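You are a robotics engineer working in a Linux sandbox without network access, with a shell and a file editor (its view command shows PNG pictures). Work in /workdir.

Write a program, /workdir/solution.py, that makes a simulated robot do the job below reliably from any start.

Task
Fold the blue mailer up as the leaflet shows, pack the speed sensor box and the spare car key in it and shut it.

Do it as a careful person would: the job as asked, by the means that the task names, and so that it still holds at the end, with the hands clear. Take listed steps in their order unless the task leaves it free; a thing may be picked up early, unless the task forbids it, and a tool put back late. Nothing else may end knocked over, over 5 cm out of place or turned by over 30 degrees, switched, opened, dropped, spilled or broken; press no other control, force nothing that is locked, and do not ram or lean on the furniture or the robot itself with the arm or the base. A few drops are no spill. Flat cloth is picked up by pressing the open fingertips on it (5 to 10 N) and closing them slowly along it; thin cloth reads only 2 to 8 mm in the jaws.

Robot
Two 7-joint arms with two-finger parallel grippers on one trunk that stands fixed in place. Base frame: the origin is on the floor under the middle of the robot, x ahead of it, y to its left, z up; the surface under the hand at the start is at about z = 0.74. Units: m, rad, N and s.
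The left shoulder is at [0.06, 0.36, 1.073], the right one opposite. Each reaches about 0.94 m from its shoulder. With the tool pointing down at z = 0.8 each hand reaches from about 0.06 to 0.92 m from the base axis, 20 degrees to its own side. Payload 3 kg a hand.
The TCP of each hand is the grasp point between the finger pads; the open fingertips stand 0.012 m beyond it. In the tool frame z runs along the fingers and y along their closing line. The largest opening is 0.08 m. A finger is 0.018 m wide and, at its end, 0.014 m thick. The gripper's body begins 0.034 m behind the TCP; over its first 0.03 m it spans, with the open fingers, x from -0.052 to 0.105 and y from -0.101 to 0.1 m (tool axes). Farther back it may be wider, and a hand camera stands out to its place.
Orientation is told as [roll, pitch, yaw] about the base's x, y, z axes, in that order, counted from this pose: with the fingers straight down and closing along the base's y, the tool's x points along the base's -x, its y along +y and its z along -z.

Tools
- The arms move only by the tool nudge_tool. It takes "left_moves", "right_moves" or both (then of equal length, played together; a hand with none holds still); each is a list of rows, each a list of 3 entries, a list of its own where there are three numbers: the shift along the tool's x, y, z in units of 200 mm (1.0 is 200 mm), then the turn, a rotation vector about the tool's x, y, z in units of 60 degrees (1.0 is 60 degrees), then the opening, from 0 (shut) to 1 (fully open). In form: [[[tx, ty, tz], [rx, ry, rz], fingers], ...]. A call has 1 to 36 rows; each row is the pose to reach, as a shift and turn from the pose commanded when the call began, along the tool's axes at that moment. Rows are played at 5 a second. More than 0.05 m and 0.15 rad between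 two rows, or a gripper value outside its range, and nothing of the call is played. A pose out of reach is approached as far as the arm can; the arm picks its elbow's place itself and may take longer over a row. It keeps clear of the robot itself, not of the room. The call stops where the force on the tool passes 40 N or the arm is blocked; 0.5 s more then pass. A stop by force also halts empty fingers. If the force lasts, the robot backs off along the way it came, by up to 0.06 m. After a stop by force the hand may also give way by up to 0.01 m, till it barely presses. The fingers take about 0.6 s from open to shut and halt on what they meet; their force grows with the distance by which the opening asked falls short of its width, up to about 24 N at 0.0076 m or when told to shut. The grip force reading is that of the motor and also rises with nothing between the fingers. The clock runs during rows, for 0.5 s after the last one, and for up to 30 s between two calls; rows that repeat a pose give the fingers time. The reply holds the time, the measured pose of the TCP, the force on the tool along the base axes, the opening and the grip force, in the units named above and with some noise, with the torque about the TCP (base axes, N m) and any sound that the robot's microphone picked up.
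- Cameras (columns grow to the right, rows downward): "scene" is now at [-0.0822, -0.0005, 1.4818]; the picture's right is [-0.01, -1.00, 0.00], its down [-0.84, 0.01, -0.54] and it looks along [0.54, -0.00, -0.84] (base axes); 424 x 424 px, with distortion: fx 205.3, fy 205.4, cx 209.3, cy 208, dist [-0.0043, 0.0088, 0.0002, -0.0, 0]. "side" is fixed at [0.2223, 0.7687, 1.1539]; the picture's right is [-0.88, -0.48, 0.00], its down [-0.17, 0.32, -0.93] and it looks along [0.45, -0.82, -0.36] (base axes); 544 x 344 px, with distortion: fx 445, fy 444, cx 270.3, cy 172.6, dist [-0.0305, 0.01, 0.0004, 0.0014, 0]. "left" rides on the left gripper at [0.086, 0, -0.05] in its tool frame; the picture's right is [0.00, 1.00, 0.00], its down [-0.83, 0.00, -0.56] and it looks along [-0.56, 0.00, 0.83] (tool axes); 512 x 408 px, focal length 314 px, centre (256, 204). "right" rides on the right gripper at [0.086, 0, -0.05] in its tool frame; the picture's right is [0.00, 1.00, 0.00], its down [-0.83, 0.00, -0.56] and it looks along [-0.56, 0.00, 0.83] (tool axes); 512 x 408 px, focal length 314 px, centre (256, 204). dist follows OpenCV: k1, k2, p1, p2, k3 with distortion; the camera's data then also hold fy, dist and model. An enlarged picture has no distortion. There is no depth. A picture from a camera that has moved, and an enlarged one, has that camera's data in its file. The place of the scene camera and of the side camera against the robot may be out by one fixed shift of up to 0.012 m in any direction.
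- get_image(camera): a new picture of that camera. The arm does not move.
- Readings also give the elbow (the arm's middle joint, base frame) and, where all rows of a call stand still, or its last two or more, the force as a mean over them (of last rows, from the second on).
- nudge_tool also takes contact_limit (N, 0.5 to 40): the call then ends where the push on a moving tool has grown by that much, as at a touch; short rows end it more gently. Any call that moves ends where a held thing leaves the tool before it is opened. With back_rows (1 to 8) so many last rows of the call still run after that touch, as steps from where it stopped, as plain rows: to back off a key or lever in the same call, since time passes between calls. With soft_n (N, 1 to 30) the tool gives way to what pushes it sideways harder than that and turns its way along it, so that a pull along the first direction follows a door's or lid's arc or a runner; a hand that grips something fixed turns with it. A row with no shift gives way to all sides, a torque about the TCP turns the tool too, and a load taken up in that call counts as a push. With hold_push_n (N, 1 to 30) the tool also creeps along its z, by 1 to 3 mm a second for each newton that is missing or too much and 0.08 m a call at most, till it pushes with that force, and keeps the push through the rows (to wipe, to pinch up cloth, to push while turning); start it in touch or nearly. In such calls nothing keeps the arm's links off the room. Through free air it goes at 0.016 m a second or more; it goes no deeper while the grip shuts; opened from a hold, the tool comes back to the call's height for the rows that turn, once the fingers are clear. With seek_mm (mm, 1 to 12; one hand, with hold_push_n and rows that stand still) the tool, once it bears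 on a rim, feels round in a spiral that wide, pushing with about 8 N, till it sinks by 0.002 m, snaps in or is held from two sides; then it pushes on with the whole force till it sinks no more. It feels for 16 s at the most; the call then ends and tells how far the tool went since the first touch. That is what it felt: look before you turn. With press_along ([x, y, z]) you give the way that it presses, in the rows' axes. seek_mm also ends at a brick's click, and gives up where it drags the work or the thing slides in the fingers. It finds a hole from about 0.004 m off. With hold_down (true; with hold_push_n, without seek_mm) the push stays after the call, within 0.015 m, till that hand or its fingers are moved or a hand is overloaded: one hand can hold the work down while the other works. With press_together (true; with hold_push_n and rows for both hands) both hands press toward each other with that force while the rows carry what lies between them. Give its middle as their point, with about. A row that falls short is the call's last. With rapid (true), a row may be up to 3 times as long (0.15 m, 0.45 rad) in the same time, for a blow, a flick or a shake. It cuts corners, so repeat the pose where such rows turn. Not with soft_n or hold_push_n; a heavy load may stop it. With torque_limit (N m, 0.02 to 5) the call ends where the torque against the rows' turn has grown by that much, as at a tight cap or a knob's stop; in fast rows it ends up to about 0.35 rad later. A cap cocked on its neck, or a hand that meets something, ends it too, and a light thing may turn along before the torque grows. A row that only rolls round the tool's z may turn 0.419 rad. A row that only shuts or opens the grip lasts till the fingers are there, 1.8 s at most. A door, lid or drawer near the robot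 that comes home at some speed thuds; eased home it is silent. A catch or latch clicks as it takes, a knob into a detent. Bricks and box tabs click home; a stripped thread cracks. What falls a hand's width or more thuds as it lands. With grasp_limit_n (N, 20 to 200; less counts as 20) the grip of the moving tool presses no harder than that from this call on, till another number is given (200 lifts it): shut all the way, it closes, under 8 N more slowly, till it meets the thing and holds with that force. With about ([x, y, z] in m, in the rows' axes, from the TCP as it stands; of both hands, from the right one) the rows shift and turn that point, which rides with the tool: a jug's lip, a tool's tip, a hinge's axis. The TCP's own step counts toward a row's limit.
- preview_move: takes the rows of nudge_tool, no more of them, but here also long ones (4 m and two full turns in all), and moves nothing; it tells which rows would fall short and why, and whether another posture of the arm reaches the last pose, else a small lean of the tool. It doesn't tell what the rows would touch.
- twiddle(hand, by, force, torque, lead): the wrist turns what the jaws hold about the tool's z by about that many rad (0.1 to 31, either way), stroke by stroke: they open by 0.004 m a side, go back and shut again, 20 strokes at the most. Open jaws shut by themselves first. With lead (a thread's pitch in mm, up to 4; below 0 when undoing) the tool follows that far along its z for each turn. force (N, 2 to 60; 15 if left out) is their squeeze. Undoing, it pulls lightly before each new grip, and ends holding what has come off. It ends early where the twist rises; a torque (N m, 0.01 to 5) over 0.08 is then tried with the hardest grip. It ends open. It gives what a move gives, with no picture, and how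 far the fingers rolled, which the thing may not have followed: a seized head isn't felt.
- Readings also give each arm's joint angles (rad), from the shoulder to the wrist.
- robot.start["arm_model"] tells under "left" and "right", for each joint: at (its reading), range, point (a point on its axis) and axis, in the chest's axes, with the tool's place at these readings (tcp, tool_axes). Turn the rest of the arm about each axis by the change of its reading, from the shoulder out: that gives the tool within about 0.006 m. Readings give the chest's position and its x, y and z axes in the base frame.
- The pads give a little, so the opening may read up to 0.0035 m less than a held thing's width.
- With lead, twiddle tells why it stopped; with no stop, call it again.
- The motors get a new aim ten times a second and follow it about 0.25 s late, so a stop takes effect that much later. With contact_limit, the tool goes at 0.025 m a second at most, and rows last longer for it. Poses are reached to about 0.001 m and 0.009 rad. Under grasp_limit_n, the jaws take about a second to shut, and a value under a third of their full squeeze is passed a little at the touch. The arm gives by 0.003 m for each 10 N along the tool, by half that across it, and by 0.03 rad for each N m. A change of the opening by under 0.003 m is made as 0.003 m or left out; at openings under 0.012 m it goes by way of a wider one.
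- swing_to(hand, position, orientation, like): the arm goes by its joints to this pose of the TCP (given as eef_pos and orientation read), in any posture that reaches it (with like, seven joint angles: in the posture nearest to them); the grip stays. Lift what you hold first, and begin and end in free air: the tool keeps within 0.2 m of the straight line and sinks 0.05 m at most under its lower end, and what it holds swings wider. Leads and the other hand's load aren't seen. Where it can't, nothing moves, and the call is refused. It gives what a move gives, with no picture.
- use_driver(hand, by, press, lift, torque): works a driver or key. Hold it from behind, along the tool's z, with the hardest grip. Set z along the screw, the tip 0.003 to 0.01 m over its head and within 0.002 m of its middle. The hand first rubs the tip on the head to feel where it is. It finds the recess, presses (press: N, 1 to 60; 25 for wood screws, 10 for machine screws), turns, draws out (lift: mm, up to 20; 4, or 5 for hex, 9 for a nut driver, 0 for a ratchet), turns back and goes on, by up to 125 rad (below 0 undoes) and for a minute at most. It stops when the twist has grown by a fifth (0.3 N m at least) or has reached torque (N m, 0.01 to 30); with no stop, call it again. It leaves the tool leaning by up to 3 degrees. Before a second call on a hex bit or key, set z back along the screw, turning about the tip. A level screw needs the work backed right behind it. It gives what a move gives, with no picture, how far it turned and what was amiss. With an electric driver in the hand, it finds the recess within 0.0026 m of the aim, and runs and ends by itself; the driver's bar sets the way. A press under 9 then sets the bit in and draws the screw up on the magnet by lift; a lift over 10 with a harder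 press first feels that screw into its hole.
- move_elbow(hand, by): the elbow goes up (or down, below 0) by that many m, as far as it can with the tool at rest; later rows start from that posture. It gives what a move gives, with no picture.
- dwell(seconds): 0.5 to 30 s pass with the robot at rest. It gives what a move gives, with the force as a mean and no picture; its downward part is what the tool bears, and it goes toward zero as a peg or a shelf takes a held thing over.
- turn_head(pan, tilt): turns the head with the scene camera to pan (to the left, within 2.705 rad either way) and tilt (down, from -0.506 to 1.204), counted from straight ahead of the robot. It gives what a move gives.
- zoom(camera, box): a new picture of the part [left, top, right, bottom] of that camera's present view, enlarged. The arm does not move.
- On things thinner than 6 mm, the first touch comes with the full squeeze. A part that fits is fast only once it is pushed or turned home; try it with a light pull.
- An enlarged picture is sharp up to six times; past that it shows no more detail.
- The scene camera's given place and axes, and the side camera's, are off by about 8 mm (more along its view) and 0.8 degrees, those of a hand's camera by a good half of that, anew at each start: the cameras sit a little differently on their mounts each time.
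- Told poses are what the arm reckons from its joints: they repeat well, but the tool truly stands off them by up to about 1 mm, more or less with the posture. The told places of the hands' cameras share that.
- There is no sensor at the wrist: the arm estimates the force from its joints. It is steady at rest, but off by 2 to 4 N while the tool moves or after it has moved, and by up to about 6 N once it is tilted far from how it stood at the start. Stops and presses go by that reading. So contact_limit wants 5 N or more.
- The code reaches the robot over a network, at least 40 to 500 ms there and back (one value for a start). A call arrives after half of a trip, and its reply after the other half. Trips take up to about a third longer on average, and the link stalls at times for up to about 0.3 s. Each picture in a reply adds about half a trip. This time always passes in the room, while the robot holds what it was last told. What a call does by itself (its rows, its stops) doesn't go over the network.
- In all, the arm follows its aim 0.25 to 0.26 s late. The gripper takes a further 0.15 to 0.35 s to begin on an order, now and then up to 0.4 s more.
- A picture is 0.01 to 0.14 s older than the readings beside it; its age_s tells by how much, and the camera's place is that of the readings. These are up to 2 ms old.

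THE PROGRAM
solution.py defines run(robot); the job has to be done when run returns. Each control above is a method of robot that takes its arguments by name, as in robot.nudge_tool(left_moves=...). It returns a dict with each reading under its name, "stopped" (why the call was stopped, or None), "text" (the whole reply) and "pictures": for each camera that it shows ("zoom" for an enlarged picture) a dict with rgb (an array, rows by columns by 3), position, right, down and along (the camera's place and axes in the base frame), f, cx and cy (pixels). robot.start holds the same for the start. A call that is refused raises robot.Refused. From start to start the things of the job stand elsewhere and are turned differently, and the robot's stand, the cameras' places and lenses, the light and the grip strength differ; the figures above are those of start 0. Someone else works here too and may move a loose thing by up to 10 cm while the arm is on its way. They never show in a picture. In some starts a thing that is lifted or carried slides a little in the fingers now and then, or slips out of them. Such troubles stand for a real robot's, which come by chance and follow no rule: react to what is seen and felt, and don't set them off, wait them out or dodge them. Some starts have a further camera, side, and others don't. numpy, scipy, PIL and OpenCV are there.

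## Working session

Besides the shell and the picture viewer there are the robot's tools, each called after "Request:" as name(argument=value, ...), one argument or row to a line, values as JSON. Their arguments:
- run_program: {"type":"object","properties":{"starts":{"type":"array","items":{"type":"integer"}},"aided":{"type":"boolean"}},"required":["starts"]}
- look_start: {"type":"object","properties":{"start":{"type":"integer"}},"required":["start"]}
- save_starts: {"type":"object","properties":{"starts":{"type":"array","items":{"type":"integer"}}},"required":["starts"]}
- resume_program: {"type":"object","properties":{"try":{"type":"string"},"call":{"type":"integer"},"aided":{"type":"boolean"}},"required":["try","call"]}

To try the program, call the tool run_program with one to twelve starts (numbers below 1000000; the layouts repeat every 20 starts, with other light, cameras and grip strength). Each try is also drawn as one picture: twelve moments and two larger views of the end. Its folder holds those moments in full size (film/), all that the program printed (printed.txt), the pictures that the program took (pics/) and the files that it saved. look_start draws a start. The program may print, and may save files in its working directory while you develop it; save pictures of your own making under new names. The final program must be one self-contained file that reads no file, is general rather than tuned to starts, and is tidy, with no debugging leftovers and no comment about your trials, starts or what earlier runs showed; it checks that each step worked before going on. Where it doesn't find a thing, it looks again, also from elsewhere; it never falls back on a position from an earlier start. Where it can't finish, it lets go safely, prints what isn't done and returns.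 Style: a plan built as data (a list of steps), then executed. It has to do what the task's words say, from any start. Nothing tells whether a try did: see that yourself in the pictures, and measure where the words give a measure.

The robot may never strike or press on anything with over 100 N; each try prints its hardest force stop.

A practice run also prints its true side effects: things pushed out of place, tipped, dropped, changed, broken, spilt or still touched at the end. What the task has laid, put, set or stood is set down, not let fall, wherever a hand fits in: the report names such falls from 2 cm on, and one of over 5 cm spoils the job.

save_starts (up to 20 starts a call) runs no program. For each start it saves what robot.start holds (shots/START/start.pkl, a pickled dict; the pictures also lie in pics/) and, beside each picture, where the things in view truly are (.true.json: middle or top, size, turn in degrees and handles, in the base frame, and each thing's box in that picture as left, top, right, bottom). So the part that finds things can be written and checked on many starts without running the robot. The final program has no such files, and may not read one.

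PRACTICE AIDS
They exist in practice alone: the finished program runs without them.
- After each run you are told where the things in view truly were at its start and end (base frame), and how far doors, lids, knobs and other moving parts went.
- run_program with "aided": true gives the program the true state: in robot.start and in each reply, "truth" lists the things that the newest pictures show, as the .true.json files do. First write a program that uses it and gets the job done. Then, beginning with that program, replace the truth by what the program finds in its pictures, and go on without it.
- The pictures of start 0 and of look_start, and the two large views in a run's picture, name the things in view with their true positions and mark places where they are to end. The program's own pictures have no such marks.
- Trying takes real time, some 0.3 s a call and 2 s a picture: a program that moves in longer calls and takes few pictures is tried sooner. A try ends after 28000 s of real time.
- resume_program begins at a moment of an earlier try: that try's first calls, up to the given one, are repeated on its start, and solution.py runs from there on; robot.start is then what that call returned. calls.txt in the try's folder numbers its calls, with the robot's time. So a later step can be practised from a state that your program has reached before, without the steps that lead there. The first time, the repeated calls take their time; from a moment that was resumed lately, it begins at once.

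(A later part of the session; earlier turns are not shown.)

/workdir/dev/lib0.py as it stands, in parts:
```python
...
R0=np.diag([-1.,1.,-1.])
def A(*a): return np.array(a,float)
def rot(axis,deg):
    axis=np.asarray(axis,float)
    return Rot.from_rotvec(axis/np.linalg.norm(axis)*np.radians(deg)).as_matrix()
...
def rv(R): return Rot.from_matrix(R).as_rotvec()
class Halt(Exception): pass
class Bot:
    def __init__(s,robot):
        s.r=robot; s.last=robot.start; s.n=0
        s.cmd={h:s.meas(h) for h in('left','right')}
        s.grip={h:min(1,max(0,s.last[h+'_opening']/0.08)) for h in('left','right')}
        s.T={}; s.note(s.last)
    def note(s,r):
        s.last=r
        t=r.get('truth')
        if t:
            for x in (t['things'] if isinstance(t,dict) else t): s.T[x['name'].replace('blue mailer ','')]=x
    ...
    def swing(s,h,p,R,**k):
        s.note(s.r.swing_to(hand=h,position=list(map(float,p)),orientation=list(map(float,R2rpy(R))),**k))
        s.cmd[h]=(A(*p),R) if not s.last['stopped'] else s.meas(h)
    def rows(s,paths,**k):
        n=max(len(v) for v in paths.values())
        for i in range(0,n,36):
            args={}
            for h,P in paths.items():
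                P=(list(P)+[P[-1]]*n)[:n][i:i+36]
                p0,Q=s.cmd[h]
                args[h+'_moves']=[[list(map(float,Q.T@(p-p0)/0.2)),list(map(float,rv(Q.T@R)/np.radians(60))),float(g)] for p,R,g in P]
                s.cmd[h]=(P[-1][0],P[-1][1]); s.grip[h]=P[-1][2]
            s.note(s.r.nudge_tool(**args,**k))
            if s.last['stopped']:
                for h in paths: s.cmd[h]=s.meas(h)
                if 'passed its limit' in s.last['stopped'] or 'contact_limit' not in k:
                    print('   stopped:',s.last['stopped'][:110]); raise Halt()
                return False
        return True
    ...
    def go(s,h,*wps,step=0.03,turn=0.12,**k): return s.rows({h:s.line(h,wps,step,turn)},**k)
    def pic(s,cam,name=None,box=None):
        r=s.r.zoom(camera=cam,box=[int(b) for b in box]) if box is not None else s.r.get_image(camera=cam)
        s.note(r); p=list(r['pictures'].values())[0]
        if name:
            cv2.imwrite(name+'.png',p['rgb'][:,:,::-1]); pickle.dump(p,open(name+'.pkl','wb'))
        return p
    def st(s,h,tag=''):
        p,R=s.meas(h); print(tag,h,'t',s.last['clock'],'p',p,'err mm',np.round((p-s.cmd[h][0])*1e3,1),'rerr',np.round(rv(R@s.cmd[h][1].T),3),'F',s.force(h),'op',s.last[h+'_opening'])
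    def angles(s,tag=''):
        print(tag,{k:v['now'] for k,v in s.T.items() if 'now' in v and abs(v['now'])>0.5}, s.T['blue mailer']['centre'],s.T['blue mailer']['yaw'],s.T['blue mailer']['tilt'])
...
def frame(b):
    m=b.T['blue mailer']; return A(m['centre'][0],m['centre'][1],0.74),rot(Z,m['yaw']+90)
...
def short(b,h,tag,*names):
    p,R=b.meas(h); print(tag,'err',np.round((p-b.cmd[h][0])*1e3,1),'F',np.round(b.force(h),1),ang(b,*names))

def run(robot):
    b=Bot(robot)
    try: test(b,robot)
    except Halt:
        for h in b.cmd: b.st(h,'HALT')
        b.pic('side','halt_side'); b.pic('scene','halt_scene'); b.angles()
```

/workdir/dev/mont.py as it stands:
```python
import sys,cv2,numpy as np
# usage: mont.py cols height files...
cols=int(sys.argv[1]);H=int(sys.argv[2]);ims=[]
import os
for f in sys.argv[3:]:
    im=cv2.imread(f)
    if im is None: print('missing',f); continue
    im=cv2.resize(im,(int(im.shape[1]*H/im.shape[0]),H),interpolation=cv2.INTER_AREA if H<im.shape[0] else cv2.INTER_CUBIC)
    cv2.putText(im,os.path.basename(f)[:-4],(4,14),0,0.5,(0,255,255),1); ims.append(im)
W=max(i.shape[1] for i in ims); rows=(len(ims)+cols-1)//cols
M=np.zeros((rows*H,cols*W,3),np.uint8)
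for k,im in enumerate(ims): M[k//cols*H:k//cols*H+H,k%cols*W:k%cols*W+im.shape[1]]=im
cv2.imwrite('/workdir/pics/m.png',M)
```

Request:
run_program(
  starts=[17],
  aided=true,
)

```text
start 17: the program ran to its end; ended at 61 s after 35 calls; force stops 0; side effects: pp mailer is still touched; pp mailer back is still touched; picture: runs/014_start17/film.png
truly, at the start (base frame, m): blue mailer middle [0.588, 0.063, 0.741], turned -89.0 degrees; speed sensor box middle [0.503, 0.408, 0.75], turned 7.0 degrees; blue mailer inside top [0.592, 0.063, 0.743], turned -89.0 degrees; spare car key middle [0.597, -0.227, 0.748], turned -106.0 degrees; blue mailer right inner wall middle [0.59, -0.123, 0.741], turned to -0.0 degrees (shut 90.0, open 0.0); blue mailer right wall top middle [0.589, -0.09, 0.741], turned to -0.0 degrees (shut 90.0, open 0.0); blue mailer right outer wall middle [0.589, -0.056, 0.741], turned to -0.0 degrees (shut 90.0, open 0.0); blue mailer right front ear middle [0.508, -0.046, 0.741], turned to -0.0 degrees (shut 90.0, open 0.0); blue mailer right back ear middle [0.669, -0.044, 0.741], turned to 0.0 degrees (shut 90.0, open 0.0); blue mailer left inner wall middle [0.585, 0.248, 0.741], turned to -0.0 degrees (shut 90.0, open 0.0); blue mailer front wall middle [0.506, 0.062, 0.741], turned to 0.0 degrees (shut 90.0, open 0.0); blue mailer left wall top middle [0.586, 0.215, 0.741], turned to -0.0 degrees (shut 90.0, open 0.0); blue mailer right lid wing middle [0.751, -0.035, 0.741], turned to 0.0 degrees (shut 90.0, open 0.0); blue mailer back wall middle [0.67, 0.064, 0.741], turned to -0.0 degrees (shut 90.0, open 0.0); blue mailer left outer wall middle [0.586, 0.182, 0.741], turned to -0.0 degrees (shut 90.0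, open 0.0); blue mailer left front ear middle [0.506, 0.169, 0.741], turned to -0.0 degrees (shut 90.0, open 0.0)
truly, at the end (base frame, m): blue mailer middle [0.579, 0.067, 0.741], turned -89.0 degrees; speed sensor box middle [0.503, 0.408, 0.75], turned 7.0 degrees; blue mailer inside top [0.583, 0.067, 0.743], turned -89.0 degrees; spare car key middle [0.597, -0.227, 0.748], turned -106.0 degrees; blue mailer back wall middle [0.661, 0.068, 0.742], turned to 0.0 degrees (shut 90.0, open 0.0); blue mailer front wall middle [0.498, 0.066, 0.742], turned to 0.0 degrees (shut 90.0, open 0.0); blue mailer right outer wall middle [0.581, -0.052, 0.742], turned to 0.0 degrees (shut 90.0, open 0.0); blue mailer left outer wall middle [0.578, 0.186, 0.742], turned to 0.0 degrees (shut 90.0, open 0.0); blue mailer right back ear middle [0.661, -0.039, 0.742], turned to 0.0 degrees (shut 90.0, open 0.0); blue mailer left back ear middle [0.658, 0.176, 0.742], turned to 0.0 degrees (shut 90.0, open 0.0); blue mailer right front ear middle [0.5, -0.042, 0.742], turned to 0.0 degrees (shut 90.0, open 0.0); blue mailer left front ear middle [0.497, 0.173, 0.742], turned to 0.0 degrees (shut 90.0, open 0.0); blue mailer right wall top middle [0.582, -0.086, 0.742], turned to -0.0 degrees (shut 90.0, open 0.0); blue mailer lid middle [0.742, 0.069, 0.742], turned to 0.0 degrees (shut 90.0, open 0.0); blue mailer left wall top middle [0.577, 0.22, 0.742], turned to -0.0 degrees (shut 90.0, open 0.0); blue mailer right lid wing middle [0.743, -0.03, 0.742], turned to 0.0 degrees (shut 90.0, open 0.0)
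truly, parts that move: blue mailer right inner wall turns from 90 (shut) to 0 (open) degrees: -0 at the start, -0 to -0 on the way, -0 at the end; blue mailer right wall top turns from 90 (shut) to 0 (open) degrees: -0 at the start, -0 to -0 on the way, -0 at the end; blue mailer right outer wall turns from 90 (shut) to 0 (open) degrees: -0 at the start, -0 to -0 on the way, 0 at the end; blue mailer right front ear turns from 90 (shut) to 0 (open) degrees: -0 at the start, -0 to -0 on the way, 0 at the end; blue mailer right back ear turns from 90 (shut) to 0 (open) degrees: 0 at the start, 0 to 0 on the way, 0 at the end; blue mailer left inner wall turns from 90 (shut) to 0 (open) degrees: -0 at the start, -0 to -0 on the way, -0 at the end; blue mailer front wall turns from 90 (shut) to 0 (open) degrees: 0 at the start, 0 to 0 on the way, 0 at the end; blue mailer left wall top turns from 90 (shut) to 0 (open) degrees: -0 at the start, -0 to -0 on the way, -0 at the end
table right t 10.8 p [ 0.5002 -0.3496  0.7521] err mm [0.2 0.4 5.1] rerr [0.    0.    0.004] F [-3.1 -2.9 11.6] op 0.0637
0.02 err [ 0.4 -1.   5.2] F [-3.9 -2.4 15.5] []
0 err [0.9 1.  5.2] F [-2.5 -0.9  9.8] []
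0.02 err [ 1.  -0.8  5.2] F [-2.7 -4.1 12.2] []
0 err [1.  1.3 5.3] F [-0.9  1.4 11.7] []
touch err [ 0.3 -0.1  3.1] F [-2.4 -3.9  6.9] []
(-20, 0, [-11.0, 0.0]) err [0.8 0.4 3.2] F [ 1.  -1.6  6.9] []
(-20, 20, [-11.0, 12.0]) err [ 0.4 -1.   2.9] F [-0.3 -5.   8.7] []
(0, 20, [-3.0, 14.0]) err [-0.4  1.2  3. ] F [-4.1 -1.1  7.8] []
(0, 0, [-3.0, -1.0]) err [-0.1  1.8  3.1] F [-1.9  2.4  4.3] []
touch err [-0.1  1.8  5. ] F [-3.8  1.   9.8] []
(-20, 0, [-16.0, -2.0]) err [ 2.7 -0.   4.9] F [ 3.3 -2.1 10.3] []
(-20, 20, [-16.0, 14.0]) err [ 1.7 -1.1  4.8] F [ 0.4 -6.  11.5] []
(0, 20, [-8.0, 17.0]) err [-0.9  2.2  5.2] F [-8.2 -2.  14.8] []
(0, 0, [-7.0, 1.0]) err [-0.4  3.7  5.1] F [-2.6  5.1  7.8] []
touch err [-0.4  3.6  8. ] F [-4.3  4.1 13.6] []
(-20, 0, [-20.0, -1.0]) err [4.1 0.8 8.1] F [ 5.6 -0.8 13.1] []
(-20, 20, [-22.0, 15.0]) err [ 2.3 -1.7  7.9] F [-0.9 -9.6 17.4] []
(0, 20, [-10.0, 19.0]) err [-1.1  2.5  8.1] F [-9.7 -0.4 17.6] []
(0, 0, [-8.0, 3.0]) err [0.2 4.6 8. ] F [-3.1  7.  14.1] []
tilt err [ 0.5 -0.1  5.4] F [-4.  -4.2  9.1] []
(-20, 0, [-23.0, 2.0]) err [ 1.8 -0.   5.3] F [ 2.9 -2.6  8.8] []
(-20, 20, [-23.0, 18.0]) err [ 1.6 -1.3  5.2] F [ 0.3 -7.3  8.5] []
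(0, 20, [-11.0, 21.0]) err [-1.2  1.4  5.4] F [-5.6 -1.2  9.7] []
(0, 0, [-9.0, 4.0]) err [0.4 2.3 5.4] F [-0.9  2.3  6.2] []
```

```bash
cd /workdir/dev; cat > e3.py <<'E'
def test(b,robot):
    c=A(0.588,0.063,0.74); Q=rot(Z,0.55)
    W=lambda u,v,z:c+Q@A(u,v,z)/1e3
    RR=Q@rot(X,15)@rot(Z,90)@R0
    b.swing('left',A(0.33,0.3,0.9),R0); b.go('left',(None,None,0))
    b.swing('right',W(0,0,100),RR); b.go('right',(W(0,0,25),RR,0.6))
    goal=A(0.465,0.0,0.74)
    for i in range(3):
        b.pic('scene'); c,Q=frame(b); d=goal-c; print('at',c,b.T['blue mailer']['yaw'])
        if np.linalg.norm(d)<0.008: break
        b.go('right',W(0,0,22)); b.go('right',W(0,0,10),step=0.0015)
        b.go('right',W(0,0,10)+d*1.1,step=0.008); short(b,'right','drag')
        b.go('right',b.cmd['right'][0]+A(0,0,0.015))
    c,Q=frame(b)
    b.go('right',W(0,-70,30),W(0,-110,22));b.go('right',W(0,-110,10),step=0.0015); b.st('right','hold')
    RL=rot(Y,-30)@R0
    tip=A(-0.009,0,0.0125)
    P=lambda u,z:W(u,45,z)-RL@tip
    b.swing('left',P(-140,50),RL); b.go('left',P(-130,-10),P(-100,-8),step=0.01); b.st('left'); b.pic('side','a1')
    b.pic('scene')
    def to(a,r=48):
        a=np.radians(a); return P(-51.5-r*np.cos(a)-3*np.sin(a),3+r*np.sin(a)-3*np.cos(a))
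    for a in[-5,5,10,15,20,30,20,10,0,30,45,60,45,30,15,0,30,60,75,90,75,60,45,30,15,0]:
        b.go('left',to(a),step=0.005); short(b,'left',a,'front wall')
    b.pic('side','a2')
E
cat lib0.py e3.py > ../solution.py
```

```text
(no output)
```

Request:
run_program(
  starts=[17],
  aided=true,
)

```text
start 17: the program ran to its end; ended at 62 s after 43 calls; force stops 0; side effects: pp mailer right side is still touched; picture: runs/015_start17/film.png
truly, at the start (base frame, m): blue mailer middle [0.588, 0.063, 0.741], turned -89.0 degrees; speed sensor box middle [0.503, 0.408, 0.75], turned 7.0 degrees; blue mailer inside top [0.592, 0.063, 0.743], turned -89.0 degrees; spare car key middle [0.597, -0.227, 0.748], turned -106.0 degrees; blue mailer right inner wall middle [0.59, -0.123, 0.741], turned to -0.0 degrees (shut 90.0, open 0.0); blue mailer right wall top middle [0.589, -0.09, 0.741], turned to -0.0 degrees (shut 90.0, open 0.0); blue mailer right outer wall middle [0.589, -0.056, 0.741], turned to -0.0 degrees (shut 90.0, open 0.0); blue mailer right front ear middle [0.508, -0.046, 0.741], turned to -0.0 degrees (shut 90.0, open 0.0); blue mailer right back ear middle [0.669, -0.044, 0.741], turned to 0.0 degrees (shut 90.0, open 0.0); blue mailer left inner wall middle [0.585, 0.248, 0.741], turned to -0.0 degrees (shut 90.0, open 0.0); blue mailer front wall middle [0.506, 0.062, 0.741], turned to 0.0 degrees (shut 90.0, open 0.0); blue mailer left wall top middle [0.586, 0.215, 0.741], turned to -0.0 degrees (shut 90.0, open 0.0); blue mailer right lid wing middle [0.751, -0.035, 0.741], turned to 0.0 degrees (shut 90.0, open 0.0); blue mailer back wall middle [0.67, 0.064, 0.741], turned to -0.0 degrees (shut 90.0, open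 0.0); blue mailer left outer wall middle [0.586, 0.182, 0.741], turned to -0.0 degrees (shut 90.0, open 0.0); blue mailer left front ear middle [0.506, 0.169, 0.741], turned to -0.0 degrees (shut 90.0, open 0.0)
truly, at the end (base frame, m): blue mailer middle [0.49, 0.0, 0.742], turned -97.0 degrees; speed sensor box middle [0.503, 0.408, 0.75], turned 7.0 degrees; blue mailer inside top [0.494, 0.0, 0.743], turned -97.0 degrees; spare car key middle [0.597, -0.227, 0.748], turned -106.0 degrees; blue mailer right outer wall middle [0.476, -0.118, 0.741], turned to 0.3 degrees (shut 90.0, open 0.0); blue mailer right wall top middle [0.472, -0.152, 0.741], turned to 0.2 degrees (shut 90.0, open 0.0); blue mailer front wall middle [0.408, 0.01, 0.742], turned to 0.2 degrees (shut 90.0, open 0.0); blue mailer right inner wall middle [0.468, -0.185, 0.742], turned to -0.0 degrees (shut 90.0, open 0.0); blue mailer right front ear middle [0.397, -0.097, 0.743], turned to 3.3 degrees (shut 90.0, open 0.0); blue mailer right back ear middle [0.557, -0.116, 0.743], turned to 3.6 degrees (shut 90.0, open 0.0); blue mailer left front ear middle [0.422, 0.116, 0.743], turned to -0.1 degrees (shut 90.0, open 0.0); blue mailer back wall middle [0.571, -0.01, 0.742], turned to 0.0 degrees (shut 90.0, open 0.0); blue mailer right lid wing middle [0.639, -0.118, 0.742], turned to 0.9 degrees (shut 90.0, open 0.0); blue mailer left outer wall middle [0.503, 0.118, 0.742], turned to -0.7 degrees (shut 90.0, open 0.0); blue mailer left wall top middle [0.507, 0.152, 0.742], turned to 0.0 degrees (shut 90.0, open 0.0); blue mailer lid middle [0.651, -0.019, 0.742], turned to -0.1 degrees (shut 90.0, open 0.0)
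truly, parts that move: blue mailer right inner wall turns from 90 (shut) to 0 (open) degrees: -0 at the start, -0 to -0 on the way, -0 at the end; blue mailer right wall top turns from 90 (shut) to 0 (open) degrees: -0 at the start, -0 to 0.2 on the way, 0.2 at the end; blue mailer right outer wall turns from 90 (shut) to 0 (open) degrees: -0 at the start, -0 to 19.4 on the way, 0.3 at the end; blue mailer right front ear turns from 90 (shut) to 0 (open) degrees: -0 at the start, -0 to 17.4 on the way, 3.3 at the end; blue mailer right back ear turns from 90 (shut) to 0 (open) degrees: 0 at the start, 0 to 17.6 on the way, 3.6 at the end; blue mailer left inner wall turns from 90 (shut) to 0 (open) degrees: -0 at the start, -0 to -0 on the way, 0 at the end; blue mailer front wall turns from 90 (shut) to 0 (open) degrees: 0 at the start, 0 to 12 on the way, 0.2 at the end; blue mailer left wall top turns from 90 (shut) to 0 (open) degrees: -0 at the start, -0 to -0 on the way, 0 at the end
at [0.588 0.063 0.74 ] -89.0
drag err [2.  1.8 7.1] F [ 3.6  0.8 12. ] []
at [0.469 0.003 0.74 ] -88.0
hold right t 22.2 p [ 0.4726 -0.107   0.7568] err mm [-0.2 -0.1  6.8] rerr [-0.002 -0.002 -0.002] F [-4.3 -4.  18.6] op 0.0486
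 left t 27.5 p [0.3518 0.0447 0.7386] err mm [-1.6  0.2  0.3] rerr [-0.003  0.004  0.003] F [-4.4 -2.1 -1.5] op 0.0
-5 err [-1.7  0.3 -0.5] F [-3.   1.5 -0.5] [1.9]
5 err [-0.5 -0.3 -0.8] F [-3.6 -4.2 -0.7] [4.3]
10 err [-0.6 -0.7 -0.6] F [-0.4 -1.6 -1.7] [5.5]
15 err [-1.2 -0.7 -0.7] F [ 0.2 -4.1 -0.7] [5.8]
20 err [-1.4 -0.7 -0.9] F [-2.  -4.9 -2.6] [7.3]
30 err [-1.8 -0.7 -1.1] F [-4.4 -2.5 -2.7] [10.4]
20 err [-0.2  0.1 -0.1] F [ 0.7 -1.4 -2.4] [6.6]
10 err [-0.7 -0.2 -0.1] F [ 1.1  0.1 -2.3] [4.6]
0 err [-0.6  0.6  0.2] F [ 0.3 -2.4 -0.6] [2.9]
30 err [-1.9 -1.3 -1.3] F [-3.3 -4.1 -3.1] [9.3]
45 err [-1.8 -0.8 -1.4] F [-2.9 -4.5 -6.3] [12.0]
60 err [-1.8 -0.5 -1.4] F [-5.1 -2.7 -5.3] [8.7]
45 err [ 0.1 -0.3  0.3] F [ 1.5 -1.9 -0.2] [0.2]
30 err [ 0.  -0.1 -0.3] F [ 0.7 -1.8 -1.2] [0.2]
15 err [ 0.1 -0.2 -0.6] F [ 0.5 -1.  -2.6] [0.2]
0 err [-0.1  0.2  0.1] F [ 2.9 -1.2  0. ] [0.2]
30 err [-0.2  0.3  0.4] F [ 2.5 -2.  -2.6] [0.2]
60 err [-0.2  0.4  0.3] F [ 1.2 -3.8 -1.2] [0.2]
75 err [-0.2  0.5 -0.4] F [ 0.6 -2.1 -0.9] [0.2]
90 err [-0.5 -0.2  0.2] F [-0.2 -2.2 -1.6] [0.2]
75 err [-0.   0.3 -0.4] F [ 1.7 -2.   0.1] [0.2]
60 err [0.1 0.6 0. ] F [ 0.9 -2.8 -0.9] [0.2]
45 err [ 0.1 -0.1 -0. ] F [-1.  -2.7 -0.9] [0.2]
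30 err [ 0.   0.  -0.1] F [ 1.7 -1.1  0.9] [0.2]
15 err [-0.2 -0.1 -0.3] F [ 1.8 -2.1 -1.6] [0.2]
0 err [ 0.2  0.5 -0.3] F [ 1.4 -0.4  0.4] [0.2]
```

```bash
cd /workdir/dev; head -12 ../runs/015_start17/calls.txt | tr '\n' ';'; cat > e3.py <<'E'
def test(b,robot):
    b.pic('scene'); c,Q=frame(b)
    W=lambda u,v,z:c+Q@A(u,v,z)/1e3
    RR=Q@rot(Y,15)@rot(Z,180)@R0
    b.go('right',W(0,0,60),(W(-15,-20,60),RR,1),W(-15,-10,22));b.go('right',W(-15,-10,9),step=0.0015); b.st('right','hold')
    RL=rot(Y,-35)@R0
    tip=A(-0.009,0,0.0125)
    P=lambda u,z:W(u,30,z)-RL@tip
    b.swing('left',P(-150,50),RL); b.go('left',P(-135,-15),P(-100,-12),step=0.01); b.st('left'); b.pic('side','a1')
    b.pic('scene')
    def to(a,r=48):
        a=np.radians(a); return P(-51.5-r*np.cos(a)-3*np.sin(a),3+r*np.sin(a)-3*np.cos(a))
    for a in[-5,5,10,15,20,30,20,10,0,30,45,60,45,30,15,0,30,60,75,90,75,60,45,30,15,0]:
        b.go('left',to(a),step=0.005); short(b,'left',a,'front wall')
    b.pic('side','a2')
    b.note(robot.dwell(seconds=20));b.angles()
E
cat lib0.py e3.py > ../solution.py
```

```text
1 2.9 s swing_to;2 4.4 s nudge_tool;3 6.8 s swing_to;4 8.1 s nudge_tool;5 8.3 s get_image;6 9.3 s nudge_tool;7 11.9 s nudge_tool;8 16.6 s nudge_tool;9 17.6 s nudge_tool;10 17.9 s get_image;11 19.7 s nudge_tool;12 22.2 s nudge_tool;
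```

Request:
resume_program(
  try="015_start17",
  call=9,
  aided=true,
)

```text
start 17: the program ran to its end; ended at 86 s after 35 calls; force stops 0; side effects: pp mailer is still touched; picture: runs/016_start17/film.png
truly, at the start (base frame, m): blue mailer middle [0.588, 0.063, 0.741], turned -89.0 degrees; speed sensor box middle [0.503, 0.408, 0.75], turned 7.0 degrees; blue mailer inside top [0.592, 0.063, 0.743], turned -89.0 degrees; spare car key middle [0.597, -0.227, 0.748], turned -106.0 degrees; blue mailer right inner wall middle [0.59, -0.123, 0.741], turned to -0.0 degrees (shut 90.0, open 0.0); blue mailer right wall top middle [0.589, -0.09, 0.741], turned to -0.0 degrees (shut 90.0, open 0.0); blue mailer right outer wall middle [0.589, -0.056, 0.741], turned to -0.0 degrees (shut 90.0, open 0.0); blue mailer right front ear middle [0.508, -0.046, 0.741], turned to -0.0 degrees (shut 90.0, open 0.0); blue mailer right back ear middle [0.669, -0.044, 0.741], turned to 0.0 degrees (shut 90.0, open 0.0); blue mailer left inner wall middle [0.585, 0.248, 0.741], turned to -0.0 degrees (shut 90.0, open 0.0); blue mailer front wall middle [0.506, 0.062, 0.741], turned to 0.0 degrees (shut 90.0, open 0.0); blue mailer left wall top middle [0.586, 0.215, 0.741], turned to -0.0 degrees (shut 90.0, open 0.0); blue mailer right lid wing middle [0.751, -0.035, 0.741], turned to 0.0 degrees (shut 90.0, open 0.0); blue mailer back wall middle [0.67, 0.064, 0.741], turned to -0.0 degrees (shut 90.0, open 0.0); blue mailer left outer wall middle [0.586, 0.182, 0.741], turned to -0.0 degrees (shut 90.0, open 0.0); blue mailer left front ear middle [0.506, 0.169, 0.741], turned to -0.0 degrees (shut 90.0, open 0.0)
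truly, at the end (base frame, m): blue mailer middle [0.471, 0.004, 0.741], turned -89.0 degrees; speed sensor box middle [0.503, 0.408, 0.75], turned 7.0 degrees; blue mailer inside top [0.475, 0.004, 0.743], turned -89.0 degrees; spare car key middle [0.597, -0.227, 0.748], turned -106.0 degrees; blue mailer front wall middle [0.397, 0.002, 0.761], turned to 40.4 degrees (shut 90.0, open 0.0); blue mailer left front ear middle [0.395, 0.11, 0.76], turned to 0.0 degrees (shut 90.0, open 0.0); blue mailer back wall middle [0.554, 0.006, 0.741], turned to -0.0 degrees (shut 90.0, open 0.0); blue mailer right outer wall middle [0.474, -0.115, 0.742], turned to 0.0 degrees (shut 90.0, open 0.0); blue mailer right front ear middle [0.4, -0.105, 0.76], turned to 0.0 degrees (shut 90.0, open 0.0); blue mailer left outer wall middle [0.469, 0.123, 0.742], turned to 0.0 degrees (shut 90.0, open 0.0); blue mailer right back ear middle [0.554, -0.102, 0.742], turned to 0.0 degrees (shut 90.0, open 0.0); blue mailer right wall top middle [0.475, -0.149, 0.742], turned to -0.0 degrees (shut 90.0, open 0.0); blue mailer left back ear middle [0.549, 0.113, 0.742], turned to 0.0 degrees (shut 90.0, open 0.0); blue mailer left wall top middle [0.468, 0.157, 0.742], turned to -0.0 degrees (shut 90.0, open 0.0); blue mailer right inner wall middle [0.476, -0.182, 0.742], turned to -0.0 degrees (shut 90.0, open 0.0); blue mailer lid middle [0.634, 0.008, 0.741], turned to -0.0 degrees (shut 90.0, open 0.0)
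truly, parts that move: blue mailer right inner wall turns from 90 (shut) to 0 (open) degrees: -0 at the start, -0 to -0 on the way, -0 at the end; blue mailer right wall top turns from 90 (shut) to 0 (open) degrees: -0 at the start, -0 to -0 on the way, -0 at the end; blue mailer right outer wall turns from 90 (shut) to 0 (open) degrees: -0 at the start, -0 to -0 on the way, 0 at the end; blue mailer right front ear turns from 90 (shut) to 0 (open) degrees: -0 at the start, -0 to -0 on the way, 0 at the end; blue mailer right back ear turns from 90 (shut) to 0 (open) degrees: 0 at the start, 0 to 0 on the way, 0 at the end; blue mailer left inner wall turns from 90 (shut) to 0 (open) degrees: -0 at the start, -0 to -0 on the way, -0 at the end; blue mailer front wall turns from 90 (shut) to 0 (open) degrees: 0 at the start, 0 to 83.6 on the way, 40.4 at the end; blue mailer left wall top turns from 90 (shut) to 0 (open) degrees: -0 at the start, -0 to -0 on the way, -0 at the end
hold right t 24.8 p [ 0.4545 -0.0083  0.7566] err mm [ 0.1 -0.8  7.6] rerr [ 0.    -0.002  0.004] F [-5.6 -8.6 23. ] op 0.0773
 left t 30.6 p [0.351  0.0297 0.7331] err mm [-2.5  0.2  0. ] rerr [0.006 0.002 0.   ] F [-5.4 -0.3 -2. ] op 0.0
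-5 err [-1.9  0.6 -0.4] F [-5.4  0.8 -1.6] [7.4]
5 err [-0.1  0.4 -0.6] F [-0.4 -1.2 -3.3] [15.1]
10 err [-0.5 -0.2 -0.4] F [ 0.  -2.2 -3.7] [18.4]
15 err [-0.4 -0.6 -0.4] F [-0.8 -1.1 -2.5] [21.7]
20 err [ 0.1 -0.7 -0.4] F [ 0.4 -3.1 -3.4] [25.6]
30 err [-0.5 -0.4 -0.8] F [-0.3 -2.9 -5.2] [32.5]
20 err [-0.9 -0.8  0.2] F [-2.6 -1.6 -0.4] [25.1]
10 err [-1.4 -0.6  0.4] F [-3.2 -1.5 -0.6] [18.0]
0 err [-0.2 -0.3  0.3] F [ 3.  -2.9 -1.7] [13.1]
30 err [-0.8 -0.2 -0.3] F [-0.8 -1.7 -5.6] [32.7]
45 err [-0.6 -0.2 -0.4] F [ 0.  -2.6 -4.1] [43.9]
60 err [-0.4 -0.4  0.1] F [-0.4 -3.  -4.1] [56.5]
45 err [-0.6 -0.3 -0.2] F [ 0.8 -1.7 -3.2] [44.3]
30 err [-0.6 -0.4  0.5] F [ 0.1 -1.1 -0.5] [33.0]
15 err [-0.8 -0.1  0.2] F [ 1.2 -1.8 -2.8] [25.8]
0 err [-0.5  0.4 -0.2] F [ 1.6 -2.7 -0.6] [25.7]
30 err [-0.6 -0.1  0.1] F [ 2.2 -1.6 -1.9] [33.0]
60 err [-0.5  0.  -0.4] F [-1.5 -2.1 -5.9] [56.4]
75 err [-1.2 -0.6  0.1] F [-3.1 -1.8 -0.4] [69.6]
90 err [-1.3 -0.9  0.8] F [-3.1 -2.1 -0.8] [83.6]
75 err [-0.9 -0.5  0.1] F [ 0.8 -1.9 -0.3] [70.0]
60 err [-0.7  0.1  0.2] F [ 0.8 -2.2 -1. ] [56.6]
45 err [-0.3 -0.2  0.1] F [ 2.5 -1.3  0.2] [44.8]
30 err [-0.6  0.3  0.2] F [ 1.2 -1.8 -0.4] [40.4]
15 err [0.3 0.1 0.6] F [ 2.1 -1.7  0.1] [40.4]
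0 err [0.  0.3 0.2] F [ 1.5  0.  -0.6] [40.4]
 {'front wall': 40.4} [0.471, 0.004, 0.741] -89.0 0
```

```bash
cd /workdir/dev; tail -3 ../runs/016_start17/calls.txt | tr '\n' ';'; cat > e3.py <<'E'
def test(b,robot):
    b.pic('scene'); c,Q=frame(b)
    W=lambda u,v,z:c+Q@A(u,v,z)/1e3
    RR=Q@rot(Y,20)@rot(Z,180)@R0
    b.go('right',W(-15,-10,30),(W(42,-10,30),RR,1),W(42,-10,23));b.go('right',W(42,-10,11),step=0.0015); b.st('right','hold')
    RL=rot(Y,-35)@R0
    b.go('left',(None,RL))
    def to(a,r=46):
        a=np.radians(a); n=A(-np.sin(a),0,-np.cos(a))
        tip=min([RL@A(x,0,0.0125) for x in(-0.009,0.009)],key=lambda t:t@n)
        return W(-51.5-r*np.cos(a)-3*np.sin(a),30,3+r*np.sin(a)-3*np.cos(a))-tip
    cur=0
    for a in[60,100,120,30,140,30,160,30,170,178,30,178,-1,30]:
        if a<0: b.note(robot.dwell(seconds=20)); continue
        b.go('left',*[to(x) for x in np.linspace(cur,a,int(abs(a-cur)/8)+2)[1:]],step=0.01); short(b,'left',a,'front wall'); cur=a
        if a==170: b.pic('side','a1'); b.pic('scene')
    b.pic('side','a2')
    b.note(robot.dwell(seconds=20));b.angles()
E
cat lib0.py e3.py > ../solution.py
```

```text
42 65.0 s nudge_tool;43 65.2 s get_image;44 86.0 s dwell;
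```

Request:
resume_program(
  try="016_start17",
  call=42,
  aided=true,
)

```text
start 17: the program ran to its end; ended at 70 s after 5 calls; force stops 1, the hardest at 43 N; side effects: pp mailer is still touched; picture: runs/017_start17/film.png
truly, at the start (base frame, m): blue mailer middle [0.588, 0.063, 0.741], turned -89.0 degrees; speed sensor box middle [0.503, 0.408, 0.75], turned 7.0 degrees; blue mailer inside top [0.592, 0.063, 0.743], turned -89.0 degrees; spare car key middle [0.597, -0.227, 0.748], turned -106.0 degrees; blue mailer right inner wall middle [0.59, -0.123, 0.741], turned to -0.0 degrees (shut 90.0, open 0.0); blue mailer right wall top middle [0.589, -0.09, 0.741], turned to -0.0 degrees (shut 90.0, open 0.0); blue mailer right outer wall middle [0.589, -0.056, 0.741], turned to -0.0 degrees (shut 90.0, open 0.0); blue mailer right front ear middle [0.508, -0.046, 0.741], turned to -0.0 degrees (shut 90.0, open 0.0); blue mailer right back ear middle [0.669, -0.044, 0.741], turned to 0.0 degrees (shut 90.0, open 0.0); blue mailer left inner wall middle [0.585, 0.248, 0.741], turned to -0.0 degrees (shut 90.0, open 0.0); blue mailer front wall middle [0.506, 0.062, 0.741], turned to 0.0 degrees (shut 90.0, open 0.0); blue mailer left wall top middle [0.586, 0.215, 0.741], turned to -0.0 degrees (shut 90.0, open 0.0); blue mailer right lid wing middle [0.751, -0.035, 0.741], turned to 0.0 degrees (shut 90.0, open 0.0); blue mailer back wall middle [0.67, 0.064, 0.741], turned to -0.0 degrees (shut 90.0, open 0.0); blue mailer left outer wall middle [0.586, 0.182, 0.741], turned to -0.0 degrees (shut 90.0, open 0.0); blue mailer left front ear middle [0.506, 0.169, 0.741], turned to -0.0 degrees (shut 90.0, open 0.0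)
truly, at the end (base frame, m): blue mailer middle [0.472, 0.004, 0.741], turned -89.0 degrees; speed sensor box middle [0.503, 0.408, 0.75], turned 7.0 degrees; blue mailer inside top [0.476, 0.004, 0.743], turned -89.0 degrees; spare car key middle [0.597, -0.227, 0.748], turned -106.0 degrees; blue mailer back wall middle [0.554, 0.006, 0.742], turned to 0.0 degrees (shut 90.0, open 0.0); blue mailer front wall middle [0.397, 0.002, 0.761], turned to 40.4 degrees (shut 90.0, open 0.0); blue mailer left front ear middle [0.395, 0.11, 0.76], turned to 0.0 degrees (shut 90.0, open 0.0); blue mailer right back ear middle [0.555, -0.102, 0.742], turned to 0.0 degrees (shut 90.0, open 0.0); blue mailer right outer wall middle [0.475, -0.115, 0.742], turned to 0.0 degrees (shut 90.0, open 0.0); blue mailer lid middle [0.634, 0.008, 0.742], turned to -0.0 degrees (shut 90.0, open 0.0); blue mailer left back ear middle [0.55, 0.113, 0.742], turned to 0.0 degrees (shut 90.0, open 0.0); blue mailer left outer wall middle [0.469, 0.123, 0.742], turned to 0.0 degrees (shut 90.0, open 0.0); blue mailer right front ear middle [0.401, -0.105, 0.76], turned to 0.0 degrees (shut 90.0, open 0.0); blue mailer right wall top middle [0.475, -0.149, 0.742], turned to -0.0 degrees (shut 90.0, open 0.0); blue mailer right lid wing middle [0.637, -0.092, 0.742], turned to 0.0 degrees (shut 90.0, open 0.0); blue mailer left lid wing middle [0.632, 0.107, 0.742], turned to 0.0 degrees (shut 90.0, open 0.0)
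truly, parts that move: blue mailer right inner wall turns from 90 (shut) to 0 (open) degrees: -0 at the start, -0 to -0 on the way, -0 at the end; blue mailer right wall top turns from 90 (shut) to 0 (open) degrees: -0 at the start, -0 to -0 on the way, -0 at the end; blue mailer right outer wall turns from 90 (shut) to 0 (open) degrees: -0 at the start, -0 to -0 on the way, 0 at the end; blue mailer right front ear turns from 90 (shut) to 0 (open) degrees: -0 at the start, -0 to -0 on the way, 0 at the end; blue mailer right back ear turns from 90 (shut) to 0 (open) degrees: 0 at the start, 0 to 0 on the way, 0 at the end; blue mailer left inner wall turns from 90 (shut) to 0 (open) degrees: -0 at the start, -0 to -0 on the way, -0 at the end; blue mailer front wall turns from 90 (shut) to 0 (open) degrees: 0 at the start, 0 to 83.6 on the way, 40.4 at the end; blue mailer left wall top turns from 90 (shut) to 0 (open) degrees: -0 at the start, -0 to -0 on the way, -0 at the end
   stopped: stopped in row 9 (right hand): the force on the tool passed its limit at 43 N (the readings are from after the
HALT left t 69.4 p [0.3541 0.0298 0.7455] err mm [ 0.2  0.  -0.1] rerr [0. 0. 0.] F [ 1.2 -1.6 -0.3] op 0.0
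HALT right t 69.4 p [ 0.5119 -0.006   0.7576] err mm [0. 0. 0.] rerr [0. 0. 0.] F [-0.3 -0.1  4. ] op 0.0798
 {'front wall': 40.4} [0.472, 0.004, 0.741] -89.0 0
```

```bash
cd /workdir/dev; python3 - <<'E'
s=open('lib0.py').read()
s=s.replace("""        s.T={}; s.note(s.last)
    def note(s,r):
        s.last=r
""","""        s.T={}; s.mem={}; s.log={}
        if RESUME: s.cmd,s.grip,s.mem=pickle.loads(RESUME)
        s.note(s.last)
    def keep(s):
        s.log[s.last['clock']]=pickle.dumps((s.cmd,s.grip,s.mem))
    def note(s,r):
        if r is not s.last: s.keep()
        s.last=r
""")
s=s.replace("""            args={}
            for h,P in paths.items():""","""            args={}; s.keep(); s.frozen=s.last['clock']
            for h,P in paths.items():""").replace("        if r is not s.last: s.keep()\n","        if r is not s.last and getattr(s,'frozen',None)!=s.last['clock']: s.keep()\n")
s=s.replace("class Halt","RESUME=None\nclass Halt")
s=s.replace("b.pic('scene','halt_scene'); b.angles()\n","b.pic('scene','halt_scene'); b.angles()\n    finally:\n        b.keep(); pickle.dump(b.log,open('state.pkl','wb'))\n")
open('lib0.py','w').write(s)
E
cat > mk.py <<'E'
import sys,pickle,glob
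# mk.py exp.py [run call]
s=open('/workdir/dev/lib0.py').read()
if len(sys.argv)>2:
    d=glob.glob('/workdir/runs/%03d_*'%int(sys.argv[2]))[0]
    t=[float(l.split()[1]) for l in open(d+'/calls.txt') if l.split()[0]==sys.argv[3]][0]
    L=pickle.load(open(d+'/state.pkl','rb')); k=min(L,key=lambda x:abs(x-t)); print(d,t,k)
    s=s.replace('RESUME=None','RESUME=%r'%L[k])
open('/workdir/solution.py','w').write(s+open(sys.argv[1]).read())
E
sed -i "s/    RR=Q@rot(Y,20)@rot(Z,180)@R0/    RR=Q@rot(Y,20)@rot(Z,180)@R0; p,R=b.cmd['right']; b.cmd['right']=(p-A(0,-0.0008,0.0076),R)/" e3.py; python3 mk.py e3.py
```

```text
(no output)
```

Request:
resume_program(
  try="016_start17",
  call=42,
  aided=true,
)

```text
start 17: the program crashed; ended at 65 s after 1 calls; force stops 0; side effects: pp mailer is still touched; picture: runs/018_start17/film.png
truly, at the start (base frame, m): blue mailer middle [0.588, 0.063, 0.741], turned -89.0 degrees; speed sensor box middle [0.503, 0.408, 0.75], turned 7.0 degrees; blue mailer inside top [0.592, 0.063, 0.743], turned -89.0 degrees; spare car key middle [0.597, -0.227, 0.748], turned -106.0 degrees; blue mailer right inner wall middle [0.59, -0.123, 0.741], turned to -0.0 degrees (shut 90.0, open 0.0); blue mailer right wall top middle [0.589, -0.09, 0.741], turned to -0.0 degrees (shut 90.0, open 0.0); blue mailer right outer wall middle [0.589, -0.056, 0.741], turned to -0.0 degrees (shut 90.0, open 0.0); blue mailer right front ear middle [0.508, -0.046, 0.741], turned to -0.0 degrees (shut 90.0, open 0.0); blue mailer right back ear middle [0.669, -0.044, 0.741], turned to 0.0 degrees (shut 90.0, open 0.0); blue mailer left inner wall middle [0.585, 0.248, 0.741], turned to -0.0 degrees (shut 90.0, open 0.0);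 blue mailer front wall middle [0.506, 0.062, 0.741], turned to 0.0 degrees (shut 90.0, open 0.0); blue mailer left wall top middle [0.586, 0.215, 0.741], turned to -0.0 degrees (shut 90.0, open 0.0); blue mailer right lid wing middle [0.751, -0.035, 0.741], turned to 0.0 degrees (shut 90.0, open 0.0); blue mailer back wall middle [0.67, 0.064, 0.741], turned to -0.0 degrees (shut 90.0, open 0.0); blue mailer left outer wall middle [0.586, 0.182, 0.741], turned to -0.0 degrees (shut 90.0, open 0.0); blue mailer left front ear middle [0.506, 0.169, 0.741], turned to -0.0 degrees (shut 90.0, open 0.0)
truly, at the end (base frame, m): blue mailer middle [0.471, 0.004, 0.741], turned -89.0 degrees; speed sensor box middle [0.503, 0.408, 0.75], turned 7.0 degrees; blue mailer inside top [0.475, 0.004, 0.743], turned -89.0 degrees; spare car key middle [0.597, -0.227, 0.748], turned -106.0 degrees; blue mailer front wall middle [0.397, 0.002, 0.761], turned to 40.4 degrees (shut 90.0, open 0.0); blue mailer left front ear middle [0.395, 0.11, 0.76], turned to 0.0 degrees (shut 90.0, open 0.0); blue mailer back wall middle [0.554, 0.006, 0.741], turned to 0.0 degrees (shut 90.0, open 0.0); blue mailer right outer wall middle [0.474, -0.115, 0.742], turned to 0.0 degrees (shut 90.0, open 0.0); blue mailer right front ear middle [0.4, -0.105, 0.76], turned to 0.0 degrees (shut 90.0, open 0.0); blue mailer left outer wall middle [0.469, 0.123, 0.742], turned to 0.0 degrees (shut 90.0, open 0.0); blue mailer right back ear middle [0.554, -0.102, 0.742], turned to 0.0 degrees (shut 90.0, open 0.0); blue mailer right wall top middle [0.475, -0.149, 0.742], turned to -0.0 degrees (shut 90.0, open 0.0); blue mailer left back ear middle [0.55, 0.113, 0.742], turned to 0.0 degrees (shut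 90.0, open 0.0); blue mailer left wall top middle [0.468, 0.157, 0.742], turned to -0.0 degrees (shut 90.0, open 0.0); blue mailer right inner wall middle [0.476, -0.182, 0.742], turned to -0.0 degrees (shut 90.0, open 0.0); blue mailer lid middle [0.634, 0.008, 0.741], turned to -0.0 degrees (shut 90.0, open 0.0)
truly, parts that move: blue mailer right inner wall turns from 90 (shut) to 0 (open) degrees: -0 at the start, -0 to -0 on the way, -0 at the end; blue mailer right wall top turns from 90 (shut) to 0 (open) degrees: -0 at the start, -0 to -0 on the way, -0 at the end; blue mailer right outer wall turns from 90 (shut) to 0 (open) degrees: -0 at the start, -0 to -0 on the way, 0 at the end; blue mailer right front ear turns from 90 (shut) to 0 (open) degrees: -0 at the start, -0 to -0 on the way, 0 at the end; blue mailer right back ear turns from 90 (shut) to 0 (open) degrees: 0 at the start, 0 to 0 on the way, 0 at the end; blue mailer left inner wall turns from 90 (shut) to 0 (open) degrees: -0 at the start, -0 to -0 on the way, -0 at the end; blue mailer front wall turns from 90 (shut) to 0 (open) degrees: 0 at the start, 0 to 40.4 on the way, 40.4 at the end; blue mailer left wall top turns from 90 (shut) to 0 (open) degrees: -0 at the start, -0 to -0 on the way, -0 at the end
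Traceback (most recent call last):
  File "solution.py", line 118, in run
    try: test(b,robot)
         ~~~~^^^^^^^^^
  File "solution.py", line 128, in test
    b.go('right',W(-15,-10,30),(W(42,-10,30),RR,1),W(42,-10,23));b.go('right',W(42,-10,11),step=0.0015); b.st('right','hold')
    ~~~~^^^^^^^^^^^^^^^^^^^^^^^^^^^^^^^^^^^^^^^^^^^^^^^^^^^^^^^^
  File "solution.py", line 60, in go
    def go(s,h,*wps,step=0.03,turn=0.12,**k): return s.rows({h:s.line(h,wps,step,turn)},**k)
                                                     ~~~~~~^^^^^^^^^^^^^^^^^^^^^^^^^^^^^^^^^
  File "solution.py", line 38, in rows
    args={}; s.keep(); s.frozen=s.last['clock']
             ~~~~~~^^
  File "solution.py", line 23, in keep
    s.log[s.last['clock']]=pickle.dumps((s.cmd,s.grip,s.mem))
          ~~~~~~^^^^^^^^^
KeyError: 'clock'

During handling of the above exception, another exception occurred:

Traceback (most recent call last):
  File "solution.py", line 123, in run
    b.keep(); pickle.dump(b.log,open('state.pkl','wb'))
    ~~~~~~^^
  File "solution.py", line 23, in keep
    s.log[s.last['clock']]=pickle.dumps((s.cmd,s.grip,s.mem))
          ~~~~~~^^^^^^^^^
KeyError: 'clock'
```

```bash
cd /workdir/dev; python3 - <<'E'
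s=open('lib0.py').read()
s=s.replace("""        if r is not s.last and getattr(s,'frozen',None)!=s.last['clock']: s.keep()
        s.last=r
""","""        if 'clock' in r:
            if r is not s.last and getattr(s,'frozen',None)!=s.last['clock']: s.keep()
            s.last=r
""")
open('lib0.py','w').write(s)
E
python3 mk.py e3.py
```

```text
(no output)
```

Request:
resume_program(
  try="016_start17",
  call=42,
  aided=true,
)

```text
start 17: the program ran to its end; ended at 157 s after 22 calls; force stops 0; side effects: pp mailer is still touched; picture: runs/019_start17/film.png
truly, at the start (base frame, m): blue mailer middle [0.588, 0.063, 0.741], turned -89.0 degrees; speed sensor box middle [0.503, 0.408, 0.75], turned 7.0 degrees; blue mailer inside top [0.592, 0.063, 0.743], turned -89.0 degrees; spare car key middle [0.597, -0.227, 0.748], turned -106.0 degrees; blue mailer right inner wall middle [0.59, -0.123, 0.741], turned to -0.0 degrees (shut 90.0, open 0.0); blue mailer right wall top middle [0.589, -0.09, 0.741], turned to -0.0 degrees (shut 90.0, open 0.0); blue mailer right outer wall middle [0.589, -0.056, 0.741], turned to -0.0 degrees (shut 90.0, open 0.0); blue mailer right front ear middle [0.508, -0.046, 0.741], turned to -0.0 degrees (shut 90.0, open 0.0); blue mailer right back ear middle [0.669, -0.044, 0.741], turned to 0.0 degrees (shut 90.0, open 0.0); blue mailer left inner wall middle [0.585, 0.248, 0.741], turned to -0.0 degrees (shut 90.0, open 0.0); blue mailer front wall middle [0.506, 0.062, 0.741], turned to 0.0 degrees (shut 90.0, open 0.0); blue mailer left wall top middle [0.586, 0.215, 0.741], turned to -0.0 degrees (shut 90.0, open 0.0); blue mailer right lid wing middle [0.751, -0.035, 0.741], turned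 to 0.0 degrees (shut 90.0, open 0.0); blue mailer back wall middle [0.67, 0.064, 0.741], turned to -0.0 degrees (shut 90.0, open 0.0); blue mailer left outer wall middle [0.586, 0.182, 0.741], turned to -0.0 degrees (shut 90.0, open 0.0); blue mailer left front ear middle [0.506, 0.169, 0.741], turned to -0.0 degrees (shut 90.0, open 0.0)
truly, at the end (base frame, m): blue mailer middle [0.481, 0.005, 0.741], turned -92.0 degrees; speed sensor box middle [0.503, 0.408, 0.75], turned 7.0 degrees; blue mailer inside top [0.485, 0.005, 0.743], turned -92.0 degrees; spare car key middle [0.597, -0.227, 0.748], turned -106.0 degrees; blue mailer back wall middle [0.563, 0.003, 0.741], turned to 0.0 degrees (shut 90.0, open 0.0); blue mailer front wall middle [0.433, 0.007, 0.772], turned to 95.9 degrees (shut 90.0, open 0.0); blue mailer left front ear middle [0.421, 0.109, 0.772], turned to -40.7 degrees (shut 90.0, open 0.0); blue mailer right back ear middle [0.558, -0.105, 0.742], turned to 0.1 degrees (shut 90.0, open 0.0); blue mailer right outer wall middle [0.478, -0.114, 0.742], turned to 0.4 degrees (shut 90.0, open 0.0); blue mailer left back ear middle [0.565, 0.11, 0.742], turned to 0.1 degrees (shut 90.0, open 0.0); blue mailer lid middle [0.644, 0.0, 0.741], turned to -0.0 degrees (shut 90.0, open 0.0); blue mailer right front ear middle [0.414, -0.094, 0.772], turned to -42.7 degrees (shut 90.0, open 0.0); blue mailer left outer wall middle [0.485, 0.124, 0.742], turned to 0.4 degrees (shut 90.0, open 0.0); blue mailer right wall top middle [0.476, -0.148, 0.742], turned to -0.0 degrees (shut 90.0, open 0.0); blue mailer right lid wing middle [0.641, -0.099, 0.742], turned to 0.0 degrees (shut 90.0, open 0.0); blue mailer left wall top middle [0.486, 0.158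, 0.742], turned to -0.0 degrees (shut 90.0, open 0.0)
truly, parts that move: blue mailer right inner wall turns from 90 (shut) to 0 (open) degrees: -0 at the start, -0 to -0 on the way, -0 at the end; blue mailer right wall top turns from 90 (shut) to 0 (open) degrees: -0 at the start, -0 to -0 on the way, -0 at the end; blue mailer right outer wall turns from 90 (shut) to 0 (open) degrees: -0 at the start, -0 to 0.9 on the way, 0.4 at the end; blue mailer right front ear turns from 90 (shut) to 0 (open) degrees: -0 at the start, -74.7 to -0 on the way, -42.7 at the end; blue mailer right back ear turns from 90 (shut) to 0 (open) degrees: 0 at the start, 0 to 0.1 on the way, 0.1 at the end; blue mailer left inner wall turns from 90 (shut) to 0 (open) degrees: -0 at the start, -0 to -0 on the way, -0 at the end; blue mailer front wall turns from 90 (shut) to 0 (open) degrees: 0 at the start, 0 to 159.9 on the way, 95.9 at the end; blue mailer left wall top turns from 90 (shut) to 0 (open) degrees: -0 at the start, -0 to -0 on the way, -0 at the end
hold right t 69.4 p [ 0.5113 -0.0063  0.7571] err mm [-1.9 -1.   6.1] rerr [-0.     0.005  0.003] F [-4.  -2.2 16.2] op 0.0798
60 err [-0.7  0.4 -0.4] F [ 0.6 -1.3 -2.5] [57.0]
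100 err [-1.2 -0.5 -0.3] F [-4.3 -2.5 -0.2] [94.2]
120 err [-0.6 -0.2  0.9] F [-1.3  0.   1.8] [115.3]
30 err [-0.2 -0.4 -0.7] F [ 0.2 -0.6  0.4] [57.4]
140 err [-0.6 -0.1  1. ] F [-1.4  1.1  3.8] [134.2]
30 err [-0.9  0.  -0.3] F [ 1.2 -2.4 -0.6] [68.5]
160 err [-3.4 -0.   1.4] F [-9.6  3.9  7. ] [142.9]
30 err [-0.4 -0.3 -0.3] F [ 1.7 -3.2 -1. ] [75.9]
170 err [-3.1 -0.1  7.7] F [-8.8  2.3 19.8] [147.0]
178 err [-0.5 -0.5  6.9] F [-2.1  0.4 16.8] [159.3]
30 err [-0.1 -0.4 -0.3] F [ 1.6 -2.4 -0.3] [86.8]
178 err [ 1.2 -0.3  7.4] F [ 0.2  0.  19. ] [159.6]
30 err [-0.3 -0.4 -0.4] F [ 1.6 -2.8 -1.8] [95.9]
 {'front wall': 95.9, 'left front ear': -40.7, 'right front ear': -42.7} [0.481, 0.005, 0.741] -92.0 0
```

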